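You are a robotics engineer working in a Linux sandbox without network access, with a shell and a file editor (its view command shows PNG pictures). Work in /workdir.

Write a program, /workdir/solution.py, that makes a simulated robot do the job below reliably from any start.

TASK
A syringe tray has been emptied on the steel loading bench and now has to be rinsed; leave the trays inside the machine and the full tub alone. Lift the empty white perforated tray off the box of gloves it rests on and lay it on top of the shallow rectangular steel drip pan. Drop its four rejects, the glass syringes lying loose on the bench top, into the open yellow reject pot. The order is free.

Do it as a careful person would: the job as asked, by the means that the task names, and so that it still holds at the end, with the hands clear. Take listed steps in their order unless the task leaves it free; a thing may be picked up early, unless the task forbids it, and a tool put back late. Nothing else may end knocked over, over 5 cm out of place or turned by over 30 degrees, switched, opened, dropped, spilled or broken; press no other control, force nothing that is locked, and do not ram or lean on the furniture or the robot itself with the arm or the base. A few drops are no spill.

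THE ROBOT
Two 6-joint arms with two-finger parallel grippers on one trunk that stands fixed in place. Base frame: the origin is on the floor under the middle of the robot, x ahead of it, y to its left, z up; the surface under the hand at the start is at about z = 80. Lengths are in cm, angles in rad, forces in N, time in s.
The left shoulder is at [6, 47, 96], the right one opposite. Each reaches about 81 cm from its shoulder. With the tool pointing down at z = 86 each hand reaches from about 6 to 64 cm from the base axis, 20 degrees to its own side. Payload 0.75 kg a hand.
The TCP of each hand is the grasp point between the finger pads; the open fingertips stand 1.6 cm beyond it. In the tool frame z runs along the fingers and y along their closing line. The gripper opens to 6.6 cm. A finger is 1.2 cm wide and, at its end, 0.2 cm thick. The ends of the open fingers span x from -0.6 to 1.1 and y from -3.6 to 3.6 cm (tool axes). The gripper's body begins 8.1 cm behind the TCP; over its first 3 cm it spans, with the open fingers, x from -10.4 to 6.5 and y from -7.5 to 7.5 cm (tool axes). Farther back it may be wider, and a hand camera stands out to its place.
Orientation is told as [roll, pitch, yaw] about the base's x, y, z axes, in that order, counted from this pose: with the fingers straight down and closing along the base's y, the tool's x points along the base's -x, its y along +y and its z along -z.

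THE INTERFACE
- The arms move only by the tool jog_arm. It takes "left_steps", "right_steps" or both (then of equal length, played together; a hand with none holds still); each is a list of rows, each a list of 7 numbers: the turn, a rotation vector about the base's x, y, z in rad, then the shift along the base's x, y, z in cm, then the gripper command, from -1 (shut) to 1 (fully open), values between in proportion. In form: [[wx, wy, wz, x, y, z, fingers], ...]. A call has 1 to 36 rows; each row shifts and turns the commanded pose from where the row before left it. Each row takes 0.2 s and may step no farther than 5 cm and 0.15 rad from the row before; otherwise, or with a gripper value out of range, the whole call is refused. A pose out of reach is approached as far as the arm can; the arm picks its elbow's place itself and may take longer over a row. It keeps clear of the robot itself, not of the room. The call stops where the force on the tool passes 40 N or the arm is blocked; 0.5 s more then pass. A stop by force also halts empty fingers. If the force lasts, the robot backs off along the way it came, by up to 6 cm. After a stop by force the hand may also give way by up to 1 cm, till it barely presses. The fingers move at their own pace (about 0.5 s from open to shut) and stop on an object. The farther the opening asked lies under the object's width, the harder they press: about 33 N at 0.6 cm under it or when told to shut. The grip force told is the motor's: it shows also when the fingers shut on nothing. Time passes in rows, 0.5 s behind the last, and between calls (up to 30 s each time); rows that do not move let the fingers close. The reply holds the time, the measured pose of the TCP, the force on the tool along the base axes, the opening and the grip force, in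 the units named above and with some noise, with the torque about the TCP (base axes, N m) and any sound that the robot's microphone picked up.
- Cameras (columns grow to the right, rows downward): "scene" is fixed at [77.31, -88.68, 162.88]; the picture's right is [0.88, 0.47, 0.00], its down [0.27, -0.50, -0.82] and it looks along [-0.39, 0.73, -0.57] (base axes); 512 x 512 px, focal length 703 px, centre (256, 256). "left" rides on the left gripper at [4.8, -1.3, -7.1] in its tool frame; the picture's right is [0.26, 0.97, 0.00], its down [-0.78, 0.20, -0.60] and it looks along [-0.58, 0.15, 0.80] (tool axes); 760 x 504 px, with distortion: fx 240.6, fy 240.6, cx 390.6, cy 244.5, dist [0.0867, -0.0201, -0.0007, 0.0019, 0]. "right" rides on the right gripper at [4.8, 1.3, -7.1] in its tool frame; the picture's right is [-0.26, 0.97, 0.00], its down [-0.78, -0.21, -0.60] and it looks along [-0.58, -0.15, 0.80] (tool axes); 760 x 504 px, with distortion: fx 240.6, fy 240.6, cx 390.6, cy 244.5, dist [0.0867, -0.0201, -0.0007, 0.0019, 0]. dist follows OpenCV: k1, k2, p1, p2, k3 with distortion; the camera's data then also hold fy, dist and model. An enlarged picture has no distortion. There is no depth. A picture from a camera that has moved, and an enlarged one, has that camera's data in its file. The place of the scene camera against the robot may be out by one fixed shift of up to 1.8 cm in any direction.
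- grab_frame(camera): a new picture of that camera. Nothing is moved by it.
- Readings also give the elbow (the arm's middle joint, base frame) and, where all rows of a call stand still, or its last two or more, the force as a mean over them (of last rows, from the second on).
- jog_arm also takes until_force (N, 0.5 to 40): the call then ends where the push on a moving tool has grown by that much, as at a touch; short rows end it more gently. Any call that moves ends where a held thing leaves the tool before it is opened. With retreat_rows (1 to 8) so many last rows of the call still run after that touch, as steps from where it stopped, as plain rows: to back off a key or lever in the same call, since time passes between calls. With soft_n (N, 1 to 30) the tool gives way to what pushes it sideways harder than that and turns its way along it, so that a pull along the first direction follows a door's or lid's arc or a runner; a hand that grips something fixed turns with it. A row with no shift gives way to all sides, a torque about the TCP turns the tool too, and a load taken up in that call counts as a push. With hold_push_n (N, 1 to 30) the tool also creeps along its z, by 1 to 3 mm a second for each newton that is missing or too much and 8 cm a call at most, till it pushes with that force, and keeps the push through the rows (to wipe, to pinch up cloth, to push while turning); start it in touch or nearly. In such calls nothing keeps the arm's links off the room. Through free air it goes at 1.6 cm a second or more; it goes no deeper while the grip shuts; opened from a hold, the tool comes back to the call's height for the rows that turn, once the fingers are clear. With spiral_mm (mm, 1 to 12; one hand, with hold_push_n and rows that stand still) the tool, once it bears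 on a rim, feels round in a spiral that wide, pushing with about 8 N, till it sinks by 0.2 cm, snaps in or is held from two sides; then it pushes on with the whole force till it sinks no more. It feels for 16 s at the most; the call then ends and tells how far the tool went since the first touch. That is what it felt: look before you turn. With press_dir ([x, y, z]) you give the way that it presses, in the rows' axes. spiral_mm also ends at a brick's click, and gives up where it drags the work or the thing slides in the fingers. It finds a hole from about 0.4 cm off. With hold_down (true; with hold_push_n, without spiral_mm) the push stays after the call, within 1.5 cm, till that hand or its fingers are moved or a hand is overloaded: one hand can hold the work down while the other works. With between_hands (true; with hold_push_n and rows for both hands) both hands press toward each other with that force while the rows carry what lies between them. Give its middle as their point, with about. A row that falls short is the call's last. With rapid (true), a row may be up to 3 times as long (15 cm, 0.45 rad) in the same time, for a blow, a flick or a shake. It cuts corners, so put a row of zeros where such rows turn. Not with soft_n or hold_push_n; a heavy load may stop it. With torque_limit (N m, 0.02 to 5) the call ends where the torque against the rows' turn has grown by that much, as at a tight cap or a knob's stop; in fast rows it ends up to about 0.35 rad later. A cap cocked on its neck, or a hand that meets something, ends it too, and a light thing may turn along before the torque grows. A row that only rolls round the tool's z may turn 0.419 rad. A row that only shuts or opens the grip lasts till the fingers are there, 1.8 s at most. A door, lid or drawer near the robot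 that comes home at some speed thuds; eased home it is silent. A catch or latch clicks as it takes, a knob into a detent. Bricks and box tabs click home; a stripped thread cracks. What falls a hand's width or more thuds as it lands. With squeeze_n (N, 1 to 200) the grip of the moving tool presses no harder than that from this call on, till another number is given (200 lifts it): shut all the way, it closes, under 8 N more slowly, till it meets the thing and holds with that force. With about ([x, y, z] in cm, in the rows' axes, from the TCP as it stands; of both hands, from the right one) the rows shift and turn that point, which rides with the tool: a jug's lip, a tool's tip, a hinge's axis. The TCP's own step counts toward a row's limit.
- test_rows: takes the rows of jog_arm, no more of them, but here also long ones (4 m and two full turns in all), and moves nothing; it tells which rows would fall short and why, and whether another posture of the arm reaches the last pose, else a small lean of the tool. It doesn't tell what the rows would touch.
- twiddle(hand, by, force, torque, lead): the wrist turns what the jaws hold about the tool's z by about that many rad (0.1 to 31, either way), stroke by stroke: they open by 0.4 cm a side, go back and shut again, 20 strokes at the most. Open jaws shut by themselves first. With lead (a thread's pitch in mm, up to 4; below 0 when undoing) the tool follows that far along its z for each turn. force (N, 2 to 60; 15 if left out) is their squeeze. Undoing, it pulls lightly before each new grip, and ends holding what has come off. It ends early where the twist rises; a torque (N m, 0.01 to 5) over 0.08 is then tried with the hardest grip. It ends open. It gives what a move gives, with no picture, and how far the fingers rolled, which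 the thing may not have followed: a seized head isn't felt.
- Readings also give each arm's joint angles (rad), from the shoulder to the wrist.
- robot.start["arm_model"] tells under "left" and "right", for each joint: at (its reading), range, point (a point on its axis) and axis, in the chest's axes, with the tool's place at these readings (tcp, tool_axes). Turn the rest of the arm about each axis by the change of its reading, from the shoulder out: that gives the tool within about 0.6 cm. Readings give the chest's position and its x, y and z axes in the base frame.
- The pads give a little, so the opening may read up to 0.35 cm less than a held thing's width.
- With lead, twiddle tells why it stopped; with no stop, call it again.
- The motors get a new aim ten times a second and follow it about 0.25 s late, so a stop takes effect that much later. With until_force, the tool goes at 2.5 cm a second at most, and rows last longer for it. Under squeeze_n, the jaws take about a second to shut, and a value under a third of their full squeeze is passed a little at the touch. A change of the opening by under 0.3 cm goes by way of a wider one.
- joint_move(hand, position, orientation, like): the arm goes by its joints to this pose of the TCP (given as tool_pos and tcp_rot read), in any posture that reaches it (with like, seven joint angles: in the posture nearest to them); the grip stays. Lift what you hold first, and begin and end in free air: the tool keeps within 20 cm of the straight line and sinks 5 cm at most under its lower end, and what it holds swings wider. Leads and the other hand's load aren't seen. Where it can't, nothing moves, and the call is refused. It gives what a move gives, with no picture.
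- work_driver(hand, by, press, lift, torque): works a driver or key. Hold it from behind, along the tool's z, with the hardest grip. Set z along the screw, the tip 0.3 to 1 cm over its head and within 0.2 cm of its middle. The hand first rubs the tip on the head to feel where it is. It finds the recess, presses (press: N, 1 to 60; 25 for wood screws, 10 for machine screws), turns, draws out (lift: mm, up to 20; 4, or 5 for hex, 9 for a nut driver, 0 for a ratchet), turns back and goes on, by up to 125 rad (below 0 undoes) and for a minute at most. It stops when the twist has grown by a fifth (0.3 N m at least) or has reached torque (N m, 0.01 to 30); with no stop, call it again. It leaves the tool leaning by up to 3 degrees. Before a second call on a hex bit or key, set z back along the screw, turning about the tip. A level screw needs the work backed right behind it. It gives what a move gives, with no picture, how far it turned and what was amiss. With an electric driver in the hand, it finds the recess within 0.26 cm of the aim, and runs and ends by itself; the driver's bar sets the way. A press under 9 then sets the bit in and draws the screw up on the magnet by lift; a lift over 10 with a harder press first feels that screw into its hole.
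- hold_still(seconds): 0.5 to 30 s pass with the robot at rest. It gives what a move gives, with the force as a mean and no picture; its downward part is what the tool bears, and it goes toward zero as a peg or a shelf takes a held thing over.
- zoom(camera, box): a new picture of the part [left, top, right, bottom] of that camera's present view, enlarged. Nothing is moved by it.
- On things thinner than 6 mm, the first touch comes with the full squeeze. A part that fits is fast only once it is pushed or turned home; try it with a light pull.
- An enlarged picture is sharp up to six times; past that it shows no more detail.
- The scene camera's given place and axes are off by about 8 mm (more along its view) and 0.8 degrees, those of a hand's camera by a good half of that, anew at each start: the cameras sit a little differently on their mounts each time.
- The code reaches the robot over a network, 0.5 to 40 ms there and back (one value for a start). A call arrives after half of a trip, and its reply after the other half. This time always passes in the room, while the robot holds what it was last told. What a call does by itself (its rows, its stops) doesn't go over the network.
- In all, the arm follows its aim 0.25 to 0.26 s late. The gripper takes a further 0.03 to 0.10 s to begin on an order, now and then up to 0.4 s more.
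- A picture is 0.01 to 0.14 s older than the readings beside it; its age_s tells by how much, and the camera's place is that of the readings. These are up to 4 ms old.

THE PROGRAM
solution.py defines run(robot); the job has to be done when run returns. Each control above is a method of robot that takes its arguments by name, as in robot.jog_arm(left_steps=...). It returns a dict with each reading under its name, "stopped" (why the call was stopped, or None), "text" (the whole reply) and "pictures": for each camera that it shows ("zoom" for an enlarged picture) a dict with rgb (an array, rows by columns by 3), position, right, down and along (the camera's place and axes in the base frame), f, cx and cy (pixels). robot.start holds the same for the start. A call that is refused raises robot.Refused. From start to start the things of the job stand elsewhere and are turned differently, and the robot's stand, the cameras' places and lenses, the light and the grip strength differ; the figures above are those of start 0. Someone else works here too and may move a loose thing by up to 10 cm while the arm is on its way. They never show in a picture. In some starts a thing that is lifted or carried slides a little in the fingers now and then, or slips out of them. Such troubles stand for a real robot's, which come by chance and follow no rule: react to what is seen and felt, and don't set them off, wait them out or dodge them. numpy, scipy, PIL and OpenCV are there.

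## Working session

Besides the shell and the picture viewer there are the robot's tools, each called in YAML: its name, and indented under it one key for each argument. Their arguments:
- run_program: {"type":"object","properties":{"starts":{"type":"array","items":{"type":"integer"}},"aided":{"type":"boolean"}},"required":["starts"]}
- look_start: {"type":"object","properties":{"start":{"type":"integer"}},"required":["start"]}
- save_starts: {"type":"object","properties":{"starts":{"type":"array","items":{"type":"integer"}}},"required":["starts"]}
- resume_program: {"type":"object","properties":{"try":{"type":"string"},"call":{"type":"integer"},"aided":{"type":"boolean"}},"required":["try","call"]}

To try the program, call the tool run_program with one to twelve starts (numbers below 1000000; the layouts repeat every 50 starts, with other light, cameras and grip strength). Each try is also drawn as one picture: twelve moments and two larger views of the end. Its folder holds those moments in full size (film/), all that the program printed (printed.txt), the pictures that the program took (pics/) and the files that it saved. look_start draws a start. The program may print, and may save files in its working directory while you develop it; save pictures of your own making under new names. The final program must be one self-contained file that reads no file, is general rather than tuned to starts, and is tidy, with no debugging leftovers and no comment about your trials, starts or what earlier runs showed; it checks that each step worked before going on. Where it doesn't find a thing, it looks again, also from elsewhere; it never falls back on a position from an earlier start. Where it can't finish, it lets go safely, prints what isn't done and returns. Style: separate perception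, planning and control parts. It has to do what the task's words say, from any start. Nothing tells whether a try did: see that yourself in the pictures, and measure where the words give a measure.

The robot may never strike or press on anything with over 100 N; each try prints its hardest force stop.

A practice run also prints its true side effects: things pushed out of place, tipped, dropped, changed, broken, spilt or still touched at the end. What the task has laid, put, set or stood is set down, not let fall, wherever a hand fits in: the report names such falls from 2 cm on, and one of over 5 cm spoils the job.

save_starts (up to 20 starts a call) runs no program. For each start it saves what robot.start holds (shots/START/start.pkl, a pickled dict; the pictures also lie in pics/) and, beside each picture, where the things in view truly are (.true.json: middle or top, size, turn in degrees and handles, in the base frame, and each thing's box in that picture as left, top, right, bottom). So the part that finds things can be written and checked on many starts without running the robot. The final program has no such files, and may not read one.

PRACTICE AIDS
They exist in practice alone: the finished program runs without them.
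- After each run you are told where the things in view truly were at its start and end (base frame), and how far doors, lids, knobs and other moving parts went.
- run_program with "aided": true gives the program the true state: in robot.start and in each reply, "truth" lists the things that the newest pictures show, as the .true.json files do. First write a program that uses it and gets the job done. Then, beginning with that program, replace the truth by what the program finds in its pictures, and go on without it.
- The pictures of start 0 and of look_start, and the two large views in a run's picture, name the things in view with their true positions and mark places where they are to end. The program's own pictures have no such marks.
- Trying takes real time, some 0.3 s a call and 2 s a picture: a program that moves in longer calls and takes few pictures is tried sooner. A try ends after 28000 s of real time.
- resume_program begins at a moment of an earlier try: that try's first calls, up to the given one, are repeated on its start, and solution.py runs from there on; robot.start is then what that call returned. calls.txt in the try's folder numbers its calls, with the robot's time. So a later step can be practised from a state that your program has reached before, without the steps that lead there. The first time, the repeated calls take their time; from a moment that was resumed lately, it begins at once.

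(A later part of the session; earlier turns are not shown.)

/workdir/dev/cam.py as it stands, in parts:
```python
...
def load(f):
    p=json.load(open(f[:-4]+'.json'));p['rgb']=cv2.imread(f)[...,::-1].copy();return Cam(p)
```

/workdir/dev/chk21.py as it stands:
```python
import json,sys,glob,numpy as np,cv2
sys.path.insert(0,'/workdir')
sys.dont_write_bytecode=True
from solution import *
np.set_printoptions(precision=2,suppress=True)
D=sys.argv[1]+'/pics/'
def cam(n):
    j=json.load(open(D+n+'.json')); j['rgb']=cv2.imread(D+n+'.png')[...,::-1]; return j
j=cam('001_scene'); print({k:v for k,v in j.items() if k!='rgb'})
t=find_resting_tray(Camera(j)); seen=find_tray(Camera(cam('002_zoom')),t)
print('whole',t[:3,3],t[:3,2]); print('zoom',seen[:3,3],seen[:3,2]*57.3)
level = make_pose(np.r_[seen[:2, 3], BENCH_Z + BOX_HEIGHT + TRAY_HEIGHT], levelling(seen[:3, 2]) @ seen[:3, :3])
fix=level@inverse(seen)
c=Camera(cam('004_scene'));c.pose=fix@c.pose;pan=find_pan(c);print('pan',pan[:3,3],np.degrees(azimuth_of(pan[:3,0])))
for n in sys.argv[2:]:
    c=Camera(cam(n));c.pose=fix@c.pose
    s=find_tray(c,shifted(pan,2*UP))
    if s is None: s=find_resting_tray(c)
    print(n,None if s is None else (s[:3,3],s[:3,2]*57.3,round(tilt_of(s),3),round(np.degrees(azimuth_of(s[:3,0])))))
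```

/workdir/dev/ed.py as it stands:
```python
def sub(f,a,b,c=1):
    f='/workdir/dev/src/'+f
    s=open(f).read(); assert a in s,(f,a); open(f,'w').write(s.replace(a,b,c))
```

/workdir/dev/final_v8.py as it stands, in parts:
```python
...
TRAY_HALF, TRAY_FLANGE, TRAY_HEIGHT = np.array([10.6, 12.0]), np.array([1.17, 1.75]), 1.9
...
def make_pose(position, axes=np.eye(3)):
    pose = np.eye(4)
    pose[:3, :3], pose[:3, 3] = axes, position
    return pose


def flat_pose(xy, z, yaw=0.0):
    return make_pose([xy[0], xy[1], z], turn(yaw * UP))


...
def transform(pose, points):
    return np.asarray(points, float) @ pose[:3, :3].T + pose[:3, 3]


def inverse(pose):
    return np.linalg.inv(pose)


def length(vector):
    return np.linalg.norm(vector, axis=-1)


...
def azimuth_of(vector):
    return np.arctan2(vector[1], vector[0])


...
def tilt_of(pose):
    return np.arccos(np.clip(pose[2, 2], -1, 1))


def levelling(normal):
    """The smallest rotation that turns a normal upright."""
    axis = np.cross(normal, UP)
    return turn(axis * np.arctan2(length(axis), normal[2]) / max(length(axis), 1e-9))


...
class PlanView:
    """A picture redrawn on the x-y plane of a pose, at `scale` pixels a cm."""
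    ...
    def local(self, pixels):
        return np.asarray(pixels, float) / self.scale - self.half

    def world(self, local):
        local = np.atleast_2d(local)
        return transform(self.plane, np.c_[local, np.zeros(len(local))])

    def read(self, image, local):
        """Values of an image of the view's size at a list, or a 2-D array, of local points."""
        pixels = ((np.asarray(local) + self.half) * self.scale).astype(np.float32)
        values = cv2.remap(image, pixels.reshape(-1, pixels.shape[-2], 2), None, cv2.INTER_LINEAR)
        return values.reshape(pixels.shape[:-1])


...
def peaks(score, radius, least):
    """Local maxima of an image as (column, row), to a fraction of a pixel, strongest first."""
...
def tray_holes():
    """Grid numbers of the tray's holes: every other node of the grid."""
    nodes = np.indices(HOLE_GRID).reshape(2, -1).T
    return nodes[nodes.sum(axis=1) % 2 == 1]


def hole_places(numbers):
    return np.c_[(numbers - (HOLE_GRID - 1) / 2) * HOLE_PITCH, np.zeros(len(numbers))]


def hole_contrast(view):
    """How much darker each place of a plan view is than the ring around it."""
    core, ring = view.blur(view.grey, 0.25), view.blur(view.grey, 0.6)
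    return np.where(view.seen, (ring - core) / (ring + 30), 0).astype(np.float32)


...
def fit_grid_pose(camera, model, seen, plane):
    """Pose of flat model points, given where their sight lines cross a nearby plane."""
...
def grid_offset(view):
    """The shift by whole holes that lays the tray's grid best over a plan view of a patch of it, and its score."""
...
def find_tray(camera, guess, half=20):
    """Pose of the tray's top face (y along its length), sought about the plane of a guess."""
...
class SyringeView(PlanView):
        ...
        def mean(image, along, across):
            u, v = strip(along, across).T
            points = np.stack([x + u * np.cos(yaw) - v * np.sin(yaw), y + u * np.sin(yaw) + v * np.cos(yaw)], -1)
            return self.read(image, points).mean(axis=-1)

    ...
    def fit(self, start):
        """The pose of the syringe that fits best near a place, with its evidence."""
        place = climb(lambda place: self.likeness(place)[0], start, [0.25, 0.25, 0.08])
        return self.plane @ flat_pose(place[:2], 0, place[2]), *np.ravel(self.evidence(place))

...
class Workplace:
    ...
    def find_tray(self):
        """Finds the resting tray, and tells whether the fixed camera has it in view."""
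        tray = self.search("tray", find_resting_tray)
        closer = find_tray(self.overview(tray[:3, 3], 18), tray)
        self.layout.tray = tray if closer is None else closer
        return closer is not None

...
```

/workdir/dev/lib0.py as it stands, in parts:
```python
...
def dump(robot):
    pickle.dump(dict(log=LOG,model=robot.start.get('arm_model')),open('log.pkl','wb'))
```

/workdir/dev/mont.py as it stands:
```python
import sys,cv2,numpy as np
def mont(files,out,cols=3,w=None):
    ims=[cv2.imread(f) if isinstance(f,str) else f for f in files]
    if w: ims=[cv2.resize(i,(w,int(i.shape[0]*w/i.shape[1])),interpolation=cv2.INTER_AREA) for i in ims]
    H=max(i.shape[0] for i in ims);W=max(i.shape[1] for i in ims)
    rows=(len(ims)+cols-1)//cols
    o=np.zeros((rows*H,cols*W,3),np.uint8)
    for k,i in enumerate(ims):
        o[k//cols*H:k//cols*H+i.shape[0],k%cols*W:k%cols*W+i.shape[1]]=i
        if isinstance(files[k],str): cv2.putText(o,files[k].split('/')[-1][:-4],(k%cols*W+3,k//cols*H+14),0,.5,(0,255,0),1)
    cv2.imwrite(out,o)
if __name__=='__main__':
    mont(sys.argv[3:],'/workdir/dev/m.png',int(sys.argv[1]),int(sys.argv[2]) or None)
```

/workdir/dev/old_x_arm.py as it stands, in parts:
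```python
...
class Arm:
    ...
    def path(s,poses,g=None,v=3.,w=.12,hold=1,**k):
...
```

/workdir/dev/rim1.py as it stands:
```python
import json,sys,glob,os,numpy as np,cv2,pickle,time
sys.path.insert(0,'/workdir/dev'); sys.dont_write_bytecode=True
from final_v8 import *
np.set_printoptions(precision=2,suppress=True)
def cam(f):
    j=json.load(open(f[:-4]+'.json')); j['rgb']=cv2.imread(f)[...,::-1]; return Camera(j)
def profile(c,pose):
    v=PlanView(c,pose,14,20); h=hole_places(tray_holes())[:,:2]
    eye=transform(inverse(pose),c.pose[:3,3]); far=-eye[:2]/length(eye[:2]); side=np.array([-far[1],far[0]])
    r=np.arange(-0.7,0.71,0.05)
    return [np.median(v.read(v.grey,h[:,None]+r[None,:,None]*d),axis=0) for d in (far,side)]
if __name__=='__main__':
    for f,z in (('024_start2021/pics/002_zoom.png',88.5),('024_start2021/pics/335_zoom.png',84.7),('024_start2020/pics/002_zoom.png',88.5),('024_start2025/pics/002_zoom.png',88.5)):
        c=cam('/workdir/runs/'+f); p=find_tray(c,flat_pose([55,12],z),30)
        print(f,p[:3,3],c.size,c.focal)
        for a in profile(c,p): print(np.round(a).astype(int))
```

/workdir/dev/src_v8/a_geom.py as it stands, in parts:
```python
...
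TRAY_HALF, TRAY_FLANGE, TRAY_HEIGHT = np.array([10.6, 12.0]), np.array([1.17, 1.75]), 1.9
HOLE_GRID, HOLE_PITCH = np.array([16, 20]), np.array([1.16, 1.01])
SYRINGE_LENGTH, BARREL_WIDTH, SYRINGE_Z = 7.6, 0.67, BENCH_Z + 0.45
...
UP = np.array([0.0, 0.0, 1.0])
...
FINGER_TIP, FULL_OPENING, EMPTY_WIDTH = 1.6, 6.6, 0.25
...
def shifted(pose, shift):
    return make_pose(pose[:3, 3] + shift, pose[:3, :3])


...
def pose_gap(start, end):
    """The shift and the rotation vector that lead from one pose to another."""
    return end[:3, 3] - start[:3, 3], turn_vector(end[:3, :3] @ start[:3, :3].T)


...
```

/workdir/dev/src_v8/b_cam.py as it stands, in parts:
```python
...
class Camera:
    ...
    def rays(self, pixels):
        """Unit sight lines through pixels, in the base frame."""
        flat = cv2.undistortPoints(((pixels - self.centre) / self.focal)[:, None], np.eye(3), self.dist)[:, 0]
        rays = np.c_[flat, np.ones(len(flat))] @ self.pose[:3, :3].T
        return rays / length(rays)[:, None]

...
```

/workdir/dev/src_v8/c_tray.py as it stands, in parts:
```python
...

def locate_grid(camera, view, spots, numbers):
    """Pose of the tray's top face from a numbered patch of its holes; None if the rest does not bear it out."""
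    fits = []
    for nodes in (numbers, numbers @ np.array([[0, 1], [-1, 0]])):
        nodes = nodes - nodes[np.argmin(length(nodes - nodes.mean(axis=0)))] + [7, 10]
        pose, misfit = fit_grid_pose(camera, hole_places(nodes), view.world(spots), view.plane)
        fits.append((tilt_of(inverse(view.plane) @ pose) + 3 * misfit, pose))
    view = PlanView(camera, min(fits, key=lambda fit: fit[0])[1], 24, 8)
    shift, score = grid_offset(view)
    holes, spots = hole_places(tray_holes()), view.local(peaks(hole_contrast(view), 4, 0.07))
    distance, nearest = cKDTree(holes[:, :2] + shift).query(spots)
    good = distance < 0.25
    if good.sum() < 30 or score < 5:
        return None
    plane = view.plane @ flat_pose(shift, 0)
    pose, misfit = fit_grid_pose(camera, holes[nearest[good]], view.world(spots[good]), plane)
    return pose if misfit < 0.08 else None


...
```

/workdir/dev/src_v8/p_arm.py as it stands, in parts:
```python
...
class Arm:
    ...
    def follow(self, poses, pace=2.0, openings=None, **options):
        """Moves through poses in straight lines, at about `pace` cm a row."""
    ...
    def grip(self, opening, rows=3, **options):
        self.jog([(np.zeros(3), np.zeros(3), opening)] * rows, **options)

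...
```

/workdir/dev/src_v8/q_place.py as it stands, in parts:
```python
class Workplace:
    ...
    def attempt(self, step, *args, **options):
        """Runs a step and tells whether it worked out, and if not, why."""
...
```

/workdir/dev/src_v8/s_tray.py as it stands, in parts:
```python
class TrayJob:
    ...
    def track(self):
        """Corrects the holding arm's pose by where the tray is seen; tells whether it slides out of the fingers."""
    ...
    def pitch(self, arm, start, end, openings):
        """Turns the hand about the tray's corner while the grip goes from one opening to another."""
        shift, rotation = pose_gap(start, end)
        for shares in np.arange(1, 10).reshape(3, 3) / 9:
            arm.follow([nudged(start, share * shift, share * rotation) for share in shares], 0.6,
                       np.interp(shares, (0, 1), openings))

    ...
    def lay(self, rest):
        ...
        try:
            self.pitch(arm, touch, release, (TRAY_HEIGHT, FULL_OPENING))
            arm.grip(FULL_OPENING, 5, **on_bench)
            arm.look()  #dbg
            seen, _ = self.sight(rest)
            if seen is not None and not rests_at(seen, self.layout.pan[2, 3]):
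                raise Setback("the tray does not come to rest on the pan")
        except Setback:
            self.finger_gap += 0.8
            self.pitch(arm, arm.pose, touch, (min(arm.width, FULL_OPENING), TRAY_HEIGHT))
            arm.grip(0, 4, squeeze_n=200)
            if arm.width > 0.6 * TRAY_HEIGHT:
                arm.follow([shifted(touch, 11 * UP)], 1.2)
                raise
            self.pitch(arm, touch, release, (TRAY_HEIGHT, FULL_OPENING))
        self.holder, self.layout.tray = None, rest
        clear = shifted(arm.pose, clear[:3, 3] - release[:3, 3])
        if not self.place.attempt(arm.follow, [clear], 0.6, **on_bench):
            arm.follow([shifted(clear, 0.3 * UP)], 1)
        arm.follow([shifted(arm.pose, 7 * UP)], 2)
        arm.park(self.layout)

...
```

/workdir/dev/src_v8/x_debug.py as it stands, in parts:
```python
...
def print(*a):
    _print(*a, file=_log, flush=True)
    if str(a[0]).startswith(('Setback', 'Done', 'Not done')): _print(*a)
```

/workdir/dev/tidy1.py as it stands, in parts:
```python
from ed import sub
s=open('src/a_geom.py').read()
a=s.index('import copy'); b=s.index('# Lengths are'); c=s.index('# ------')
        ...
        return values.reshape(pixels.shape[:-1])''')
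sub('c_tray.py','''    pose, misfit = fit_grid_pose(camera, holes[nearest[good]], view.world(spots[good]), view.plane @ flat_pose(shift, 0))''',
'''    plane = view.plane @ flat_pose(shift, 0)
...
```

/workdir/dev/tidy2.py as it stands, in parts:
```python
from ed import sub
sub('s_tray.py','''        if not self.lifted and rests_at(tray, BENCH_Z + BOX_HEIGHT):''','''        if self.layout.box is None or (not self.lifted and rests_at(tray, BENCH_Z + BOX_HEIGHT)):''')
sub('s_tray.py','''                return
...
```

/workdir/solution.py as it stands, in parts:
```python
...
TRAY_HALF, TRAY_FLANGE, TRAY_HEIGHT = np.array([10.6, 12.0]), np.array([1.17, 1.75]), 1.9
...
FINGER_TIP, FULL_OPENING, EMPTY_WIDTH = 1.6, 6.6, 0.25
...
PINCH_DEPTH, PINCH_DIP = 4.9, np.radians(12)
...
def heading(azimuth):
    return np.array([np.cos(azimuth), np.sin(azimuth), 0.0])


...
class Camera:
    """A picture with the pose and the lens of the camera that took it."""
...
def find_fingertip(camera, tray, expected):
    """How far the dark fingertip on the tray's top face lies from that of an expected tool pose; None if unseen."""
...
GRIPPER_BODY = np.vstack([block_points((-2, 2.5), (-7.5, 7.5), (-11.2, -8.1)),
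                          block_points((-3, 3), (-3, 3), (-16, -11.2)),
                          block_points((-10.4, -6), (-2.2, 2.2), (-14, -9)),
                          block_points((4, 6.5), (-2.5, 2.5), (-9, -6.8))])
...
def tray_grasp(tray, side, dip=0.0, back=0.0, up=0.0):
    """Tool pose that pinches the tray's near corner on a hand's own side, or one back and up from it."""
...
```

```bash
cd /workdir/dev && cat > rim2.py <<'EOF'
from rim1 import *
import final_v8 as F
HOLE_RADIUS=0.5
def find_rims(camera, pose):
    view, holes = PlanView(camera, pose, TRAY_HALF, 10), hole_places(tray_holes())[:, :2]
    away = holes - transform(inverse(pose), camera.pose[:3, 3])[:2]
    angles = azimuth_of(away.T)[:, None] + np.linspace(-1.3, 1.3, 11)
    arcs = np.stack([np.cos(angles), np.sin(angles)], -1)[:, None]
    shifts = np.array(list(itertools.product(np.linspace(-0.4, 0.4, 13), repeat=2)))
    inner, outer = [view.read(view.grey, (holes[:, None] + shifts)[:, :, None] + (HOLE_RADIUS + side) * arcs) for side in (-0.12, 0.12)]
    step = ((outer - inner) / (outer + 30)).mean(axis=-1)
    best = step.max(axis=1)
    weights = np.maximum(step - 0.8 * best[:, None], 0) + 1e-9
    return holes + weights @ shifts / weights.sum(axis=1, keepdims=True), best, view
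def locate_new(camera, view, spots, numbers, dbg=None):
    fits = []
    for nodes in (numbers, numbers @ np.array([[0, 1], [-1, 0]])):
        nodes = nodes - nodes[np.argmin(length(nodes - nodes.mean(axis=0)))] + [7, 10]
        pose, misfit = fit_grid_pose(camera, hole_places(nodes), view.world(spots), view.plane)
        fits.append((tilt_of(inverse(view.plane) @ pose) + 3 * misfit, pose))
    view = PlanView(camera, min(fits, key=lambda fit: fit[0])[1], 24, 8)
    shift, score = grid_offset(view)
    holes, spots = hole_places(tray_holes()), view.local(peaks(hole_contrast(view), 4, 0.07))
    distance, nearest = cKDTree(holes[:, :2] + shift).query(spots)
    good = distance < 0.25
    if good.sum() < 30 or score < 5:
        INFO.append(('few',good.sum(),score))
        return None
    plane = view.plane @ flat_pose(shift, 0)
    pose, misfit = fit_grid_pose(camera, holes[nearest[good]], view.world(spots[good]), plane)
    m0=misfit
    for _ in range(2):
        c,b,v=find_rims(camera,pose); g=np.zeros(len(b),bool); g[nearest[good]]=True; g&=b>0.1
        if g.sum()<20: INFO.append(('rimfew',g.sum())); return None
        pose,misfit=fit_grid_pose(camera,holes[g],v.world(c[g]),pose)
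    INFO.append((int(good.sum()),int(g.sum()),round(m0,3),round(misfit,3),round(float(np.median(b[g])),2)))
    return pose if misfit < 0.08 else None
INFO=[]
old=F.locate_grid
def both(c,guess,half=20):
    F.locate_grid=old; a=F.find_tray(c,guess,half)
    F.locate_grid=locate_new; INFO.clear(); b=F.find_tray(c,guess,half)
    return a,b
def d(p): return None if p is None else f'{p[:3,3]} {p[:2,2]*57.3}'
if __name__=='__main__':
    D='/workdir/runs/024_start2021/pics/'
    s=both(cam(D+'002_zoom.png'),flat_pose([52,23],88.5)); print(d(s[0]),d(s[1]),INFO)
    fixes=[make_pose(np.r_[x[:2, 3], 88.5], levelling(x[:3, 2]) @ x[:3, :3])@inverse(x) for x in s]
    for n in '204 209 236 263 290 317 321 324 328 332 335 337'.split():
        r=both(cam(D+n+'_zoom.png'),flat_pose([59,3],84.7))
        print(n,*[d(None if x is None else f@x) for f,x in zip(fixes,r)],INFO,sep=' | ')
EOF
python3 rim2.py
```

```text
[52.05 22.7  88.31] [-0.55  0.46] [52.06 22.67 88.23] [-0.36  0.18] [(160, 160, np.float64(0.007), np.float64(0.004), 0.61)]
204 | [58.73  2.88 87.31] [6.99 8.22] | [58.71  2.83 87.29] [6.82 7.83] | [(159, 159, np.float64(0.025), np.float64(0.005), 0.61)]
209 | [58.84  2.6  85.69] [-3.64  1.2 ] | [58.76  2.65 84.62] [0.04 0.04] | [(149, 149, np.float64(0.068), np.float64(0.006), 0.63)]
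236 | [58.63  2.71 85.55] [-3.75  0.7 ] | [58.58  2.74 84.62] [0.02 0.01] | [(149, 149, np.float64(0.058), np.float64(0.007), 0.64)]
263 | [58.69  2.6  85.48] [-3.88  0.43] | [58.65  2.63 84.63] [-0.04  0.02] | [(151, 151, np.float64(0.058), np.float64(0.007), 0.64)]
290 | [58.72  2.54 85.51] [-3.88  0.5 ] | [58.68  2.57 84.62] [-0.03 -0.02] | [(150, 150, np.float64(0.056), np.float64(0.007), 0.64)]
317 | [58.66  2.65 85.48] [-3.89  0.45] | [58.63  2.68 84.62] [0.02 0.02] | [(149, 149, np.float64(0.059), np.float64(0.006), 0.64)]
321 | [59.35  2.89 86.71] [12.59  2.42] | [59.3   2.85 86.64] [12.17  2.17] | [(160, 160, np.float64(0.028), np.float64(0.006), 0.64)]
324 | None | [60.68  2.88 84.62] [0.01 0.1 ] | [(160, 160, np.float64(0.084), np.float64(0.006), 0.64)]
328 | None | None | []
332 | None | [60.7   2.88 84.63] [-0.02  0.15] | [(159, 159, np.float64(0.084), np.float64(0.007), 0.64)]
335 | None | [60.69  2.88 84.62] [-0.01  0.11] | [(160, 160, np.float64(0.081), np.float64(0.007), 0.64)]
337 | None | [60.69  2.88 84.63] [0.01 0.11] | [(160, 160, np.float64(0.084), np.float64(0.007), 0.64)]
```

```bash
cd /workdir/dev && cat > rim3.py <<'EOF'
from rim2 import *
from multiprocessing import Pool
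cv2.setNumThreads(1)
def job(D):
    out=[]
    fs=sorted(glob.glob(D+'/pics/*_zoom.png'))
    for f in fs:
        c=cam(f); eye=c.pose[:3,3]; ray=c.rays(np.array([c.size/2.0]))[0]
        for z in (88.5,103,84.7):
            g=make_pose(eye+ray*(z-eye[2])/ray[2])
            a,b=both(c,g)
            if a is not None or b is not None: break
        out.append((f,a,b,list(INFO)))
    for f in sorted(glob.glob(D+'/pics/*_left.png')+glob.glob(D+'/pics/*_right.png')):
        if f.split('/')[-1][:3]<'120': continue
        c=cam(f); eye=c.pose[:3,3]
        if c.pose[2,2]<-0.75: continue
        for z,xy in ((88.5,[54,23]),(104,[50,0])):
            a,b=both(c,flat_pose(xy,z))
            if a is not None or b is not None: out.append((f,a,b,list(INFO)));break
    return out
Ds=sorted(glob.glob('/workdir/runs/024_*')+glob.glob('/workdir/runs/020_*')+glob.glob('/workdir/runs/019_*')+glob.glob('/workdir/runs/018_*'))
with Pool(2) as p: R=p.map(job,Ds,1)
pickle.dump(R,open('rim3.pkl','wb'))
EOF
export OMP_NUM_THREADS=1 OPENBLAS_NUM_THREADS=1; time python3 rim3.py; cat > rim4.py <<'EOF'
from rim2 import *
R=pickle.load(open('rim3.pkl','rb'))
for kind in ('zoom','hand'):
    rows=[r for run in R for r in run if ('zoom' in r[0])==(kind=='zoom')]
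    print(kind,len(rows),'both none',sum(r[1] is None and r[2] is None for r in rows))
    for f,a,b,i in rows:
        if (a is None)!=(b is None): print('  one',f[14:],d(a),d(b),i)
    G=[(length(pose_gap(a,b)[0]),length(pose_gap(a,b)[1])*57.3,f[14:],pose_gap(a,b)[0],i) for f,a,b,i in rows if a is not None and b is not None]
    print(np.percentile([g[0] for g in G],[50,90,99,100]),np.percentile([g[1] for g in G],[50,90,99,100]))
    for g in sorted(G,key=lambda g:-g[0]-g[1]/3)[:14 if kind=='zoom' else 6]: print('  ',round(g[0],2),round(g[1],2),*g[2:4],[tuple(map(float,x)) for x in g[4][-1:]])
    print(' misfit new',np.percentile([g[4][-1][3] for g in G],[50,90,99,100]*1)*100,'step',np.percentile([g[4][-1][4] for g in G],[0,10,50]))
E=[]
for run in R:
    z=[r for r in run if 'zoom' in r[0] and r[1] is not None and r[2] is not None]; s,e=z[0],z[-1]
    row=[]
    for k in (1,2):
        x=s[k];fix=make_pose(np.r_[x[:2, 3], 88.5], levelling(x[:3, 2]) @ x[:3, :3])@inverse(x); t=fix@e[k]; row+=[t[2,3]-84.7,tilt_of(t)*57.3]
    E.append(row)
E=np.array(E); print('final z, tilt (old,new)');print(np.percentile(E,[0,10,50,90,100],axis=0))
EOF
python3 rim4.py
```

```text
zoom 981 both none 132
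  one 024_start2021/pics/324_zoom.png None [60.71  2.87 84.46] [-0.35  0.28] [(160, 160, np.float64(0.085), np.float64(0.006), 0.64)]
  one 024_start2021/pics/332_zoom.png None [60.72  2.87 84.48] [-0.38  0.34] [(160, 160, np.float64(0.084), np.float64(0.008), 0.64)]
  one 024_start2021/pics/335_zoom.png None [60.72  2.87 84.46] [-0.37  0.29] [(160, 160, np.float64(0.084), np.float64(0.007), 0.64)]
  one 024_start2021/pics/337_zoom.png None [60.72  2.87 84.48] [-0.35  0.29] [(160, 160, np.float64(0.085), np.float64(0.006), 0.64)]
[0.08 0.15 0.37 1.25] [0.04 0.25 1.27 4.09]
   1.25 4.09 024_start2021/pics/209_zoom.png [-0.08  0.06 -1.24] [(150.0, 150.0, 0.067, 0.006, 0.63)]
   1.1 4.07 024_start2021/pics/236_zoom.png [-0.04  0.04 -1.1 ] [(150.0, 150.0, 0.058, 0.007, 0.64)]
   1.07 4.09 024_start2021/pics/290_zoom.png [-0.04  0.04 -1.07] [(150.0, 150.0, 0.057, 0.007, 0.64)]
   1.07 4.09 024_start2021/pics/263_zoom.png [-0.04  0.04 -1.07] [(151.0, 151.0, 0.058, 0.007, 0.64)]
   1.04 4.08 024_start2021/pics/317_zoom.png [-0.03  0.04 -1.04] [(151.0, 151.0, 0.055, 0.007, 0.64)]
   0.47 1.28 020_start2018/pics/171_zoom.png [-0.06  0.03 -0.47] [(160.0, 160.0, 0.017, 0.004, 0.65)]
   0.38 1.24 024_start2021/pics/281_zoom.png [-0.03 -0.05 -0.37] [(160.0, 160.0, 0.027, 0.004, 0.63)]
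   0.36 1.27 024_start2021/pics/227_zoom.png [-0.03 -0.06 -0.36] [(160.0, 160.0, 0.027, 0.004, 0.63)]
   0.33 1.32 024_start2021/pics/245_zoom.png [-0.03 -0.05 -0.32] [(160.0, 160.0, 0.019, 0.005, 0.63)]
   0.35 1.19 024_start2021/pics/254_zoom.png [-0.03 -0.06 -0.34] [(160.0, 160.0, 0.027, 0.004, 0.63)]
   0.34 1.21 024_start2021/pics/308_zoom.png [-0.03 -0.06 -0.33] [(160.0, 160.0, 0.028, 0.005, 0.63)]
   0.31 1.29 024_start2021/pics/299_zoom.png [-0.03 -0.06 -0.3 ] [(160.0, 160.0, 0.019, 0.004, 0.62)]
   0.31 1.26 024_start2021/pics/218_zoom.png [-0.03 -0.05 -0.3 ] [(160.0, 160.0, 0.018, 0.005, 0.62)]
   0.31 1.17 024_start2021/pics/243_zoom.png [-0.05 -0.05 -0.3 ] [(159.0, 159.0, 0.02, 0.004, 0.61)]
 misfit new [0.4  0.5  0.66 0.8 ] step [0.5  0.57 0.64]
hand 169 both none 0
[0.06 0.08 0.11 0.12] [0.15 0.23 0.29 0.3 ]
   0.12 0.28 020_start38/pics/180_left.png [-0.03 -0.   -0.12] [(142.0, 140.0, 0.009, 0.011, 0.37)]
   0.1 0.23 020_start38/pics/147_left.png [-0.02  0.   -0.1 ] [(160.0, 160.0, 0.009, 0.013, 0.36)]
   0.07 0.3 020_start2013/pics/151_left.png [ 0.01 -0.01 -0.07] [(147.0, 146.0, 0.013, 0.014, 0.29)]
   0.12 0.13 019_start2004/pics/130_left.png [-0.04  0.01 -0.11] [(86.0, 85.0, 0.012, 0.014, 0.5)]
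   0.08 0.24 024_start2030/pics/143_left.png [-0.    0.01 -0.08] [(151.0, 150.0, 0.012, 0.013, 0.32)]
   0.1 0.18 018_start1032/pics/168_left.png [-0.02  0.01 -0.1 ] [(156.0, 155.0, 0.009, 0.017, 0.46)]
 misfit new [1.7  3.32 4.5  5.1 ] step [0.11 0.21 0.35]
final z, tilt (old,new)
[[-0.12  0.   -0.04  0.01]
 [-0.04  0.01 -0.02  0.02]
 [-0.01  0.05  0.01  0.04]
 [ 0.04  0.08  0.03  0.12]
 [ 2.02 12.96  1.94 12.46]]
real	7m31.894s
user	13m50.602s
sys	0m43.200s
```

```bash
cd /workdir/dev && cat > fix1.py <<'EOF'
from ed import sub
sub('a_geom.py','HOLE_GRID, HOLE_PITCH = np.array([16, 20]), np.array([1.16, 1.01])','HOLE_GRID, HOLE_PITCH, HOLE_RADIUS = np.array([16, 20]), np.array([1.16, 1.01]), 0.5')
sub('c_tray.py','''def locate_grid(''','''def fit_hole_rims(camera, tray, holes):
    """The tray's pose refined by the far rims of some holes, which show even where light glares through them."""
    view = PlanView(camera, tray, TRAY_HALF, 10)
    away = (holes - transform(inverse(tray), camera.pose[:3, 3])).T
    angles = azimuth_of(away)[:, None, None] + np.linspace(-1.3, 1.3, 11)
    arcs = np.stack([np.cos(angles), np.sin(angles)], -1)
    shifts = np.array(list(itertools.product(np.linspace(-0.4, 0.4, 13), repeat=2)))
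    centres = holes[:, None, :2] + shifts
    inner, outer = [view.read(view.grey, centres[:, :, None] + (HOLE_RADIUS + side) * arcs) for side in (-0.12, 0.12)]
    edge = ((outer - inner) / (outer + 30)).mean(axis=-1)
    weights = np.maximum(edge - 0.8 * edge.max(axis=1, keepdims=True), 1e-9)
    found = holes[:, :2] + weights @ shifts / weights.sum(axis=1, keepdims=True)
    return fit_grid_pose(camera, holes, view.world(found), tray)


def locate_grid(''')
sub('c_tray.py','''    plane = view.plane @ flat_pose(shift, 0)
    pose, misfit = fit_grid_pose(camera, holes[nearest[good]], view.world(spots[good]), plane)
''','''    holes = holes[nearest[good]]
    rough, _ = fit_grid_pose(camera, holes, view.world(spots[good]), view.plane @ flat_pose(shift, 0))
    pose, misfit = fit_hole_rims(camera, rough, holes)
''')
sub('s_tray.py','''            self.finger_gap += 0.8
            self.pitch(arm, arm.pose, touch, (min(arm.width, FULL_OPENING), TRAY_HEIGHT))
            arm.grip(0, 4, squeeze_n=200)
            if arm.width > 0.6 * TRAY_HEIGHT:
                arm.follow([shifted(touch, 11 * UP)], 1.2)
                raise
            self.pitch(arm, touch, release, (TRAY_HEIGHT, FULL_OPENING))
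''','''            self.finger_gap += 0.8
            self.place.attempt(self.pitch, arm, arm.pose, touch, (min(arm.width, FULL_OPENING), TRAY_HEIGHT))
            arm.grip(0, 4, squeeze_n=200)
            if arm.width > 0.6 * TRAY_HEIGHT and not self.track():
                arm.follow([shifted(touch, 11 * UP)], 1.2)
                raise
            self.place.attempt(self.pitch, arm, arm.pose, release, (TRAY_HEIGHT, FULL_OPENING))
''')
EOF
PYTHONPATH=. python3 fix1.py && ./build.sh final && python3 chk21.py ../runs/024_start2021 140_zoom 204_zoom 209_zoom 236_zoom 263_zoom 290_zoom 317_zoom 321_zoom 324_zoom 328_zoom 332_zoom 335_zoom 337_zoom | tail -14
python3 - <<'EOF'
import pickle
R=pickle.load(open('/workdir/dev/rim3.pkl','rb'))
print([r[0][14:] for run in R for r in run if r[1] is None and r[2] is None and '024_' in r[0]])
EOF
ls ../runs/024_start2022/pics | grep png | tail -42 | tr '\n' ' '
```

```text
1679 ../solution.py
pan [59.25  4.15 82.8 ] 11.985604526322856
140_zoom (array([52.06, 22.68, 88.5 ]), array([ 0. ,  0. , 57.3]), np.float64(0.0), 0)
204_zoom (array([58.71,  2.83, 87.3 ]), array([ 6.78,  7.81, 56.36]), np.float64(0.181), -1)
209_zoom (array([58.77,  2.64, 84.67]), array([ 0.03,  0.04, 57.3 ]), np.float64(0.001), -1)
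236_zoom (array([58.59,  2.74, 84.65]), array([ 0.07, -0.02, 57.3 ]), np.float64(0.001), -4)
263_zoom (array([58.66,  2.63, 84.65]), array([ 0.01, -0.02, 57.3 ]), np.float64(0.0), -4)
290_zoom (array([58.69,  2.57, 84.65]), array([ 0.03, -0.04, 57.3 ]), np.float64(0.001), -4)
317_zoom (array([58.64,  2.68, 84.65]), array([ 0.08,  0.01, 57.3 ]), np.float64(0.001), -5)
321_zoom (array([59.31,  2.85, 86.67]), array([12.11,  2.22, 55.96]), np.float64(0.217), -6)
324_zoom (array([60.69,  2.88, 84.62]), array([ 0.04,  0.07, 57.3 ]), np.float64(0.001), -8)
328_zoom None
332_zoom (array([60.7 ,  2.88, 84.65]), array([ 0.03,  0.13, 57.3 ]), np.float64(0.002), -7)
335_zoom (array([60.7 ,  2.88, 84.62]), array([ 0.03,  0.1 , 57.3 ]), np.float64(0.002), -7)
337_zoom (array([60.7 ,  2.88, 84.64]), array([ 0.04,  0.1 , 57.3 ]), np.float64(0.002), -7)
['024_start2021/pics/328_zoom.png']
113_right.png 114_scene.png 117_right.png 118_scene.png 125_right.png 126_scene.png 128_scene.png 129_zoom.png 130_scene.png 131_scene.png 135_zoom.png 136_scene.png 137_left.png 143_zoom.png 149_zoom.png 155_zoom.png 161_zoom.png 166_scene.png 167_zoom.png 168_scene.png 169_scene.png 171_zoom.png 172_scene.png 173_left.png 179_zoom.png 181_zoom.png 184_zoom.png 186_zoom.png 189_zoom.png 190_scene.png 191_right.png 196_zoom.png 201_zoom.png 203_zoom.png 204_scene.png 205_scene.png 207_zoom.png 209_zoom.png 211_zoom.png 216_zoom.png 222_scene.png 223_zoom.png 
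```

```bash
cd /workdir/runs; python3 /workdir/dev/mont.py 4 400 024_start2022/pics/{137_left,143_zoom,149_zoom,155_zoom,161_zoom,179_zoom}.png 024_start2021/pics/{328_zoom,104_right}.png
```

```text
(no output)
```

View /workdir/dev/m.png

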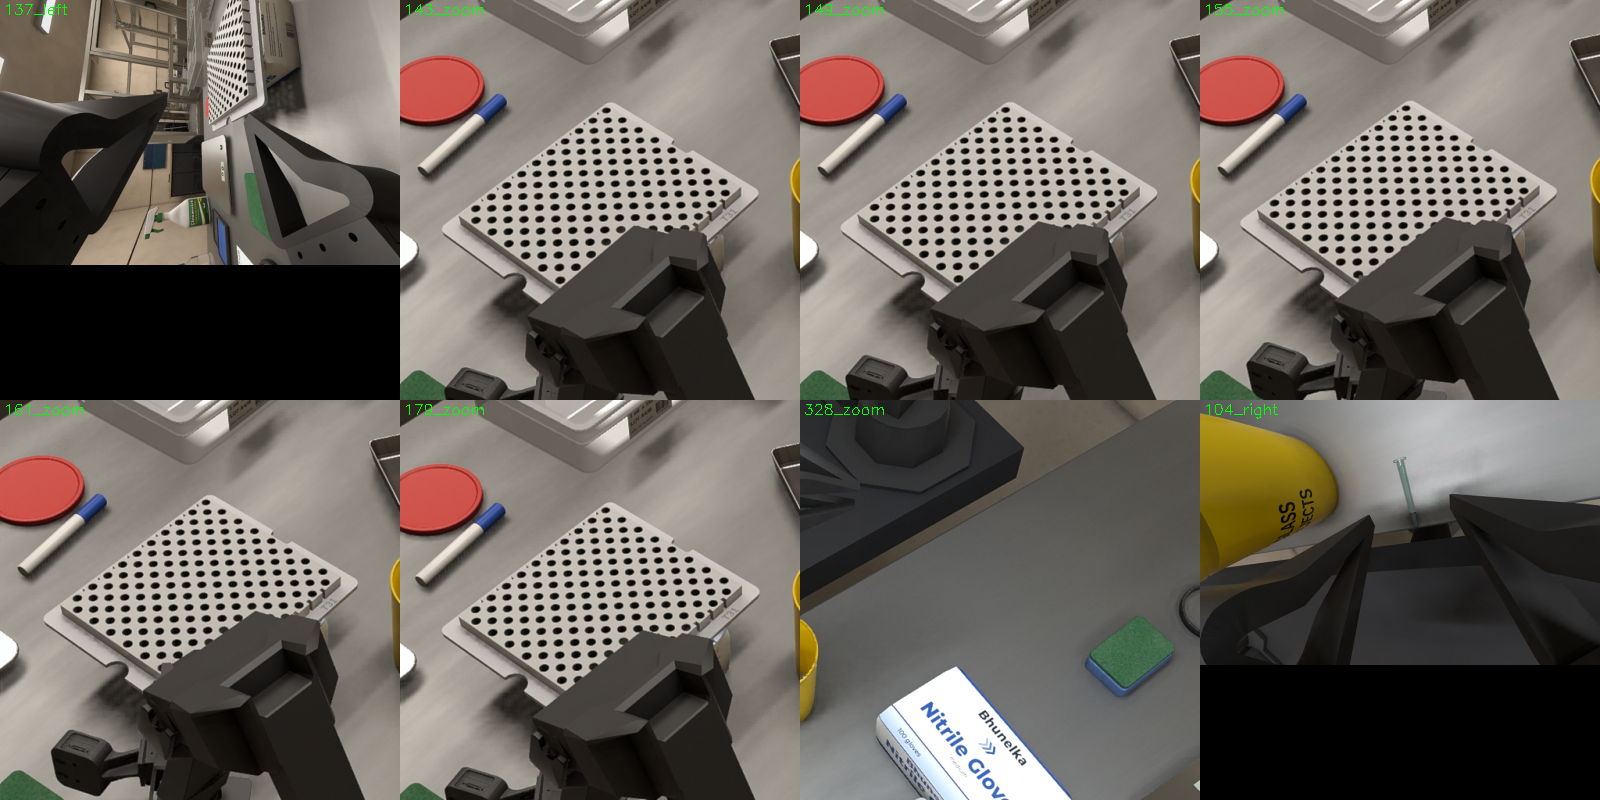

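```bash
cd /workdir/dev && cat > hide1.py <<'EOF'
import json,sys,glob,numpy as np,cv2,pickle,re
sys.path.insert(0,'/workdir'); sys.dont_write_bytecode=True
from solution import *
np.set_printoptions(precision=2,suppress=True)
def cam(f):
    j=json.load(open(f[:-4]+'.json')); j['rgb']=cv2.imread(f)[...,::-1]; return Camera(j)
R=pickle.load(open('rim3.pkl','rb'))
rows=[]
for run in R:
    D=run[0][0].rsplit('/',1)[0]
    zs=[r for r in run if 'zoom' in r[0] and r[2] is not None]
    hs=[r for r in run if 'zoom' not in r[0]]
    seen=set()
    for h in hs:
        n=int(h[0].split('/')[-1][:3]); side=h[0].split('_')[-1][:-4]
        prev=[z for z in zs if int(z[0].split('/')[-1][:3])==n-2]
        nxt=[z for z in zs if int(z[0].split('/')[-1][:3])>n]
        if not prev or not nxt: continue
        z=nxt[0]; c=cam(z[0]); tray=z[2]
        tool=tray_grasp(tray,side,PINCH_DIP if tray[2,3]<95 else 0)
        tip=transform(tool,[0.25,0,FINGER_TIP])+0.95*UP; e=c.pose[:3,3]-tip; e/=length(e)
        line=tip+np.outer(np.arange(0,40),e)
        g=cKDTree(transform(tool,GRIPPER_BODY)).query(line)[0].min()
        o=find_fingertip(c,tray,tray_grasp(tray,side))
        rows.append((g,z[0][14:],side,np.degrees(np.arccos(-e@tool[:3,2])),None if o is None else (round(float(o@tool[:3,2]),2),round(float(length(o)),2))))
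for r in sorted(rows)[:16]: print(round(r[0],1),r[1],r[2],round(r[3]),r[4])
print(len(rows),np.percentile([r[4][0] for r in rows if r[4] and r[0]>4],[0,5,50,95,100]))
EOF
python3 hide1.py
```

```text
1.1 024_start2022/pics/179_zoom.png left 40 None
1.1 024_start2022/pics/143_zoom.png left 40 None
1.7 019_start2000/pics/161_zoom.png left 43 (-0.85, 0.88)
2.4 018_start1031/pics/163_zoom.png left 46 (0.18, 0.24)
2.9 024_start2024/pics/177_zoom.png right 45 (1.07, 1.08)
3.4 019_start2005/pics/192_zoom.png right 51 (1.23, 1.27)
4.1 020_start2011/pics/199_zoom.png left 54 (-0.07, 0.12)
4.6 018_start1026/pics/161_zoom.png left 59 (0.78, 0.94)
5.2 019_start2003/pics/172_zoom.png left 61 (0.7, 0.72)
7.8 024_start2024/pics/151_zoom.png left 84 (0.96, 1.44)
8.0 019_start2005/pics/165_zoom.png left 86 (0.97, 1.38)
8.0 020_start2005/pics/159_zoom.png left 86 (0.81, 1.08)
8.1 020_start2009/pics/155_zoom.png right 84 (0.02, 0.05)
8.7 024_start2026/pics/171_zoom.png right 77 (0.42, 0.7)
8.8 024_start2029/pics/168_zoom.png right 78 (0.6, 1.22)
8.9 018_start1024/pics/164_zoom.png left 83 (0.73, 0.98)
80 [-0.72 -0.62  0.01  0.88  1.21]
```

```bash
cd /workdir/runs; python3 /workdir/dev/mont.py 4 400 019_start2000/pics/161_zoom.png 018_start1031/pics/163_zoom.png 024_start2024/pics/177_zoom.png 019_start2005/pics/192_zoom.png; grep -n "tip" 019_start2000/{printed,log}.txt 2>/dev/null | head
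```

```text
019_start2000/log.txt:147:      tip [-0.67  0.38  0.  ] -0.7238662103793384
019_start2000/log.txt:153:      tip [-0.51  0.36  0.  ] -0.6068484595797964
019_start2000/log.txt:159:      tip [ 0.02 -0.02 -0.  ] 0.026918579523157248
019_start2000/log.txt:162:      err [ 0.19  1.91 -0.5 ] [-0.24  4.24  2.86] tip [-0.02 -0.23 -0.01]
019_start2000/log.txt:165:      err [ 0.25  1.9  -0.46] [-0.58  4.19  2.8 ] tip [-0.02 -0.23  0.  ]
019_start2000/log.txt:168:      err [ 0.14  1.69 -0.91] [0.18 5.46 1.72] tip [-0.16 -0.4  -0.01]
019_start2000/log.txt:180:      tip [ 0.09 -0.2  -0.01] -0.0858771388500014
019_start2000/log.txt:185:      err [-0.42 -1.    0.55] [ 3.17  3.12 -3.67] tip [ 0.09 -0.2  -0.  ]
019_start2000/log.txt:189:      err [-0.89 -0.29  1.17] [ 2.93  2.17 -3.39] tip [ 0.14 -0.13  0.01]
019_start2000/log.txt:194:      err [-0.68 -0.26  1.04] [ 2.25  2.5  -1.85] tip [ 0.1  -0.17  0.03]
```

View /workdir/dev/m.png

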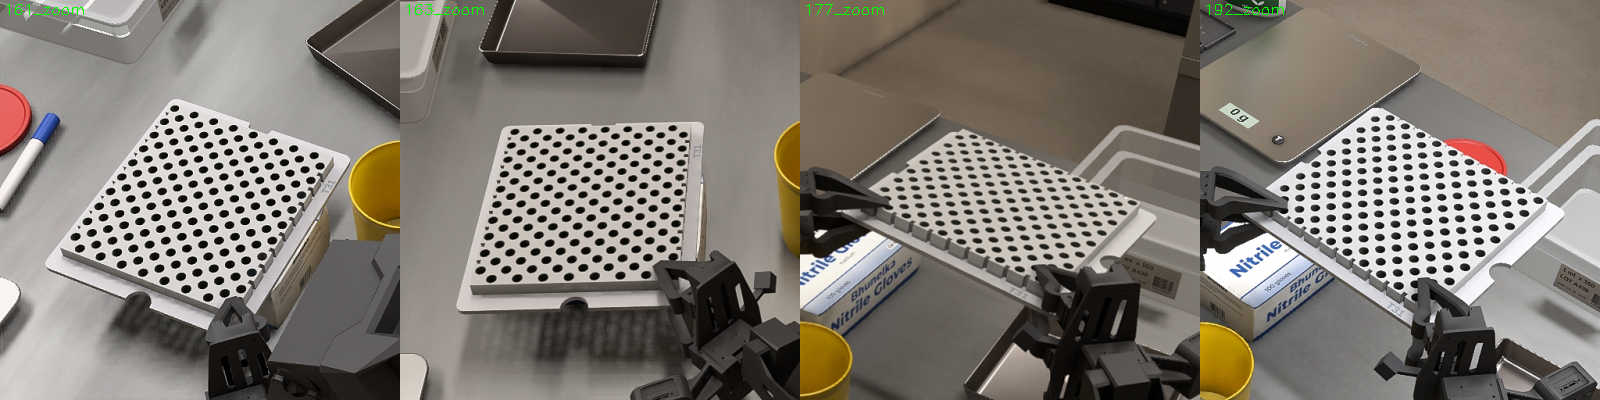

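```bash
cd /workdir/dev && cat > hide2.py <<'EOF'
import json,sys,glob,numpy as np,cv2,pickle,re
sys.path.insert(0,'/workdir'); sys.dont_write_bytecode=True
from solution import *
np.set_printoptions(precision=2,suppress=True)
def cam(f):
    j=json.load(open(f[:-4]+'.json')); j['rgb']=cv2.imread(f)[...,::-1]; return Camera(j)
def ff(camera, tray, expected):
    grasp = inverse(tray) @ expected
    along, tip = heading(azimuth_of(grasp[:3, 2]))[:2], transform(grasp, [0.25, 0, FINGER_TIP])[:2]
    view = PlanView(camera, tray @ flat_pose(tip, 0), 3.0, 10)
    places = transform(inverse(tray), view.points)[..., :2]
    face = ((cKDTree(hole_places(tray_holes())[:, :2]).query(places)[0] > 0.62)
            & np.all(np.abs(places) < TRAY_HALF - TRAY_FLANGE - 0.5, axis=-1))
    G=np.percentile(PlanView(camera,tray,8,5).grey,75); L=np.percentile(view.grey[face], 80)
    dark = places[face & (view.grey < 0.62 * max(L,0.6*G))] - tip
    if len(dark) < 15: return None
    depth = np.percentile(dark @ along, 99)
    across=dark@[-along[1],along[0]]
    return L/G,len(dark)/face.sum(),depth,np.ptp(np.percentile(across[dark@along>depth-0.8],[2,98])),np.ptp(np.percentile(across,[2,98]))
R=pickle.load(open('rim3.pkl','rb'))
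rows=[]
for run in R:
    for f,_,t,_ in run:
        if 'zoom' in f and t is not None:
            c=cam(f)
            for side in ('left','right'):
                r=ff(c,t,tray_grasp(t,side))
                if r: rows.append((f[14:],side,np.array(r)))
pickle.dump(rows,open('hide2.pkl','wb'))
A=np.array([r[2] for r in rows]); print(len(A)); print(np.percentile(A,[0,1,5,50,95,99,100],axis=0))
for r in sorted(rows,key=lambda r:-r[2][1])[:34]: print(*r)
EOF
python3 hide2.py
```

```text
692
[[ 0.16  0.02 -1.5   0.06  0.33]
 [ 0.84  0.02 -0.99  0.33  0.4 ]
 [ 0.96  0.06 -0.49  0.41  0.86]
 [ 0.99  0.13  0.01  1.21  1.52]
 [ 1.01  0.26  1.9   2.33  2.95]
 [ 1.02  0.52  3.28  3.43  4.76]
 [ 1.03  0.98  3.86  5.54  5.41]]
024_start2022/pics/149_zoom.png left [0.35 0.98 3.86 1.24 4.85]
024_start2022/pics/143_zoom.png left [0.36 0.98 3.86 1.24 4.82]
024_start2022/pics/155_zoom.png left [0.35 0.94 3.7  1.02 4.82]
024_start2022/pics/161_zoom.png left [0.35 0.94 3.49 1.98 4.75]
024_start2024/pics/204_zoom.png right [0.16 0.91 3.35 2.75 4.7 ]
024_start2022/pics/179_zoom.png left [0.36 0.81 3.36 1.61 4.43]
024_start2024/pics/191_zoom.png right [0.99 0.71 2.95 0.94 3.71]
018_start34/pics/203_zoom.png right [0.82 0.5  3.15 1.35 3.16]
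020_start2017/pics/201_zoom.png right [0.87 0.5  2.77 1.53 3.  ]
024_start2029/pics/196_zoom.png right [0.97 0.43 2.41 3.18 4.35]
024_start2021/pics/209_zoom.png right [0.97 0.43 1.82 2.19 2.81]
019_start39/pics/245_zoom.png right [0.96 0.42 2.25 1.98 2.95]
018_start1027/pics/208_zoom.png right [0.98 0.42 2.45 0.46 3.31]
019_start38/pics/229_zoom.png right [0.96 0.39 2.46 1.68 4.02]
024_start2020/pics/192_zoom.png right [0.96 0.36 2.12 3.26 4.23]
024_start2021/pics/236_zoom.png right [0.98 0.36 1.4  2.01 2.39]
020_start38/pics/255_zoom.png right [0.9  0.36 2.81 0.98 2.52]
024_start2024/pics/195_zoom.png right [1.   0.35 1.4  3.44 3.81]
020_start2016/pics/203_zoom.png right [0.94 0.35 1.39 2.05 2.74]
019_start2002/pics/201_zoom.png right [0.96 0.34 1.89 2.74 3.36]
024_start2027/pics/196_zoom.png right [0.96 0.33 2.05 2.69 3.87]
018_start33/pics/208_zoom.png right [0.94 0.33 2.12 2.79 3.14]
019_start2005/pics/219_zoom.png right [1.03 0.33 3.35 1.1  3.75]
020_start2015/pics/201_zoom.png right [0.95 0.32 1.48 1.97 2.26]
024_start2026/pics/192_zoom.png right [0.84 0.31 2.91 0.72 2.03]
020_start2018/pics/209_zoom.png right [0.93 0.31 1.75 1.52 2.29]
024_start2024/pics/151_zoom.png left [0.97 0.3  0.98 2.5  2.89]
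024_start2022/pics/171_zoom.png left [0.97 0.3  0.95 2.77 2.2 ]
019_start2004/pics/238_zoom.png left [0.94 0.3  2.04 1.14 2.84]
020_start2013/pics/202_zoom.png right [0.89 0.3  3.03 0.66 1.96]
019_start2005/pics/192_zoom.png right [0.99 0.29 1.23 3.15 2.91]
024_start2024/pics/177_zoom.png right [1.   0.29 1.07 3.71 3.41]
018_start1029/pics/212_zoom.png right [0.97 0.27 1.8  3.02 3.86]
018_start6/pics/163_zoom.png right [0.97 0.27 1.24 0.94 2.06]
```

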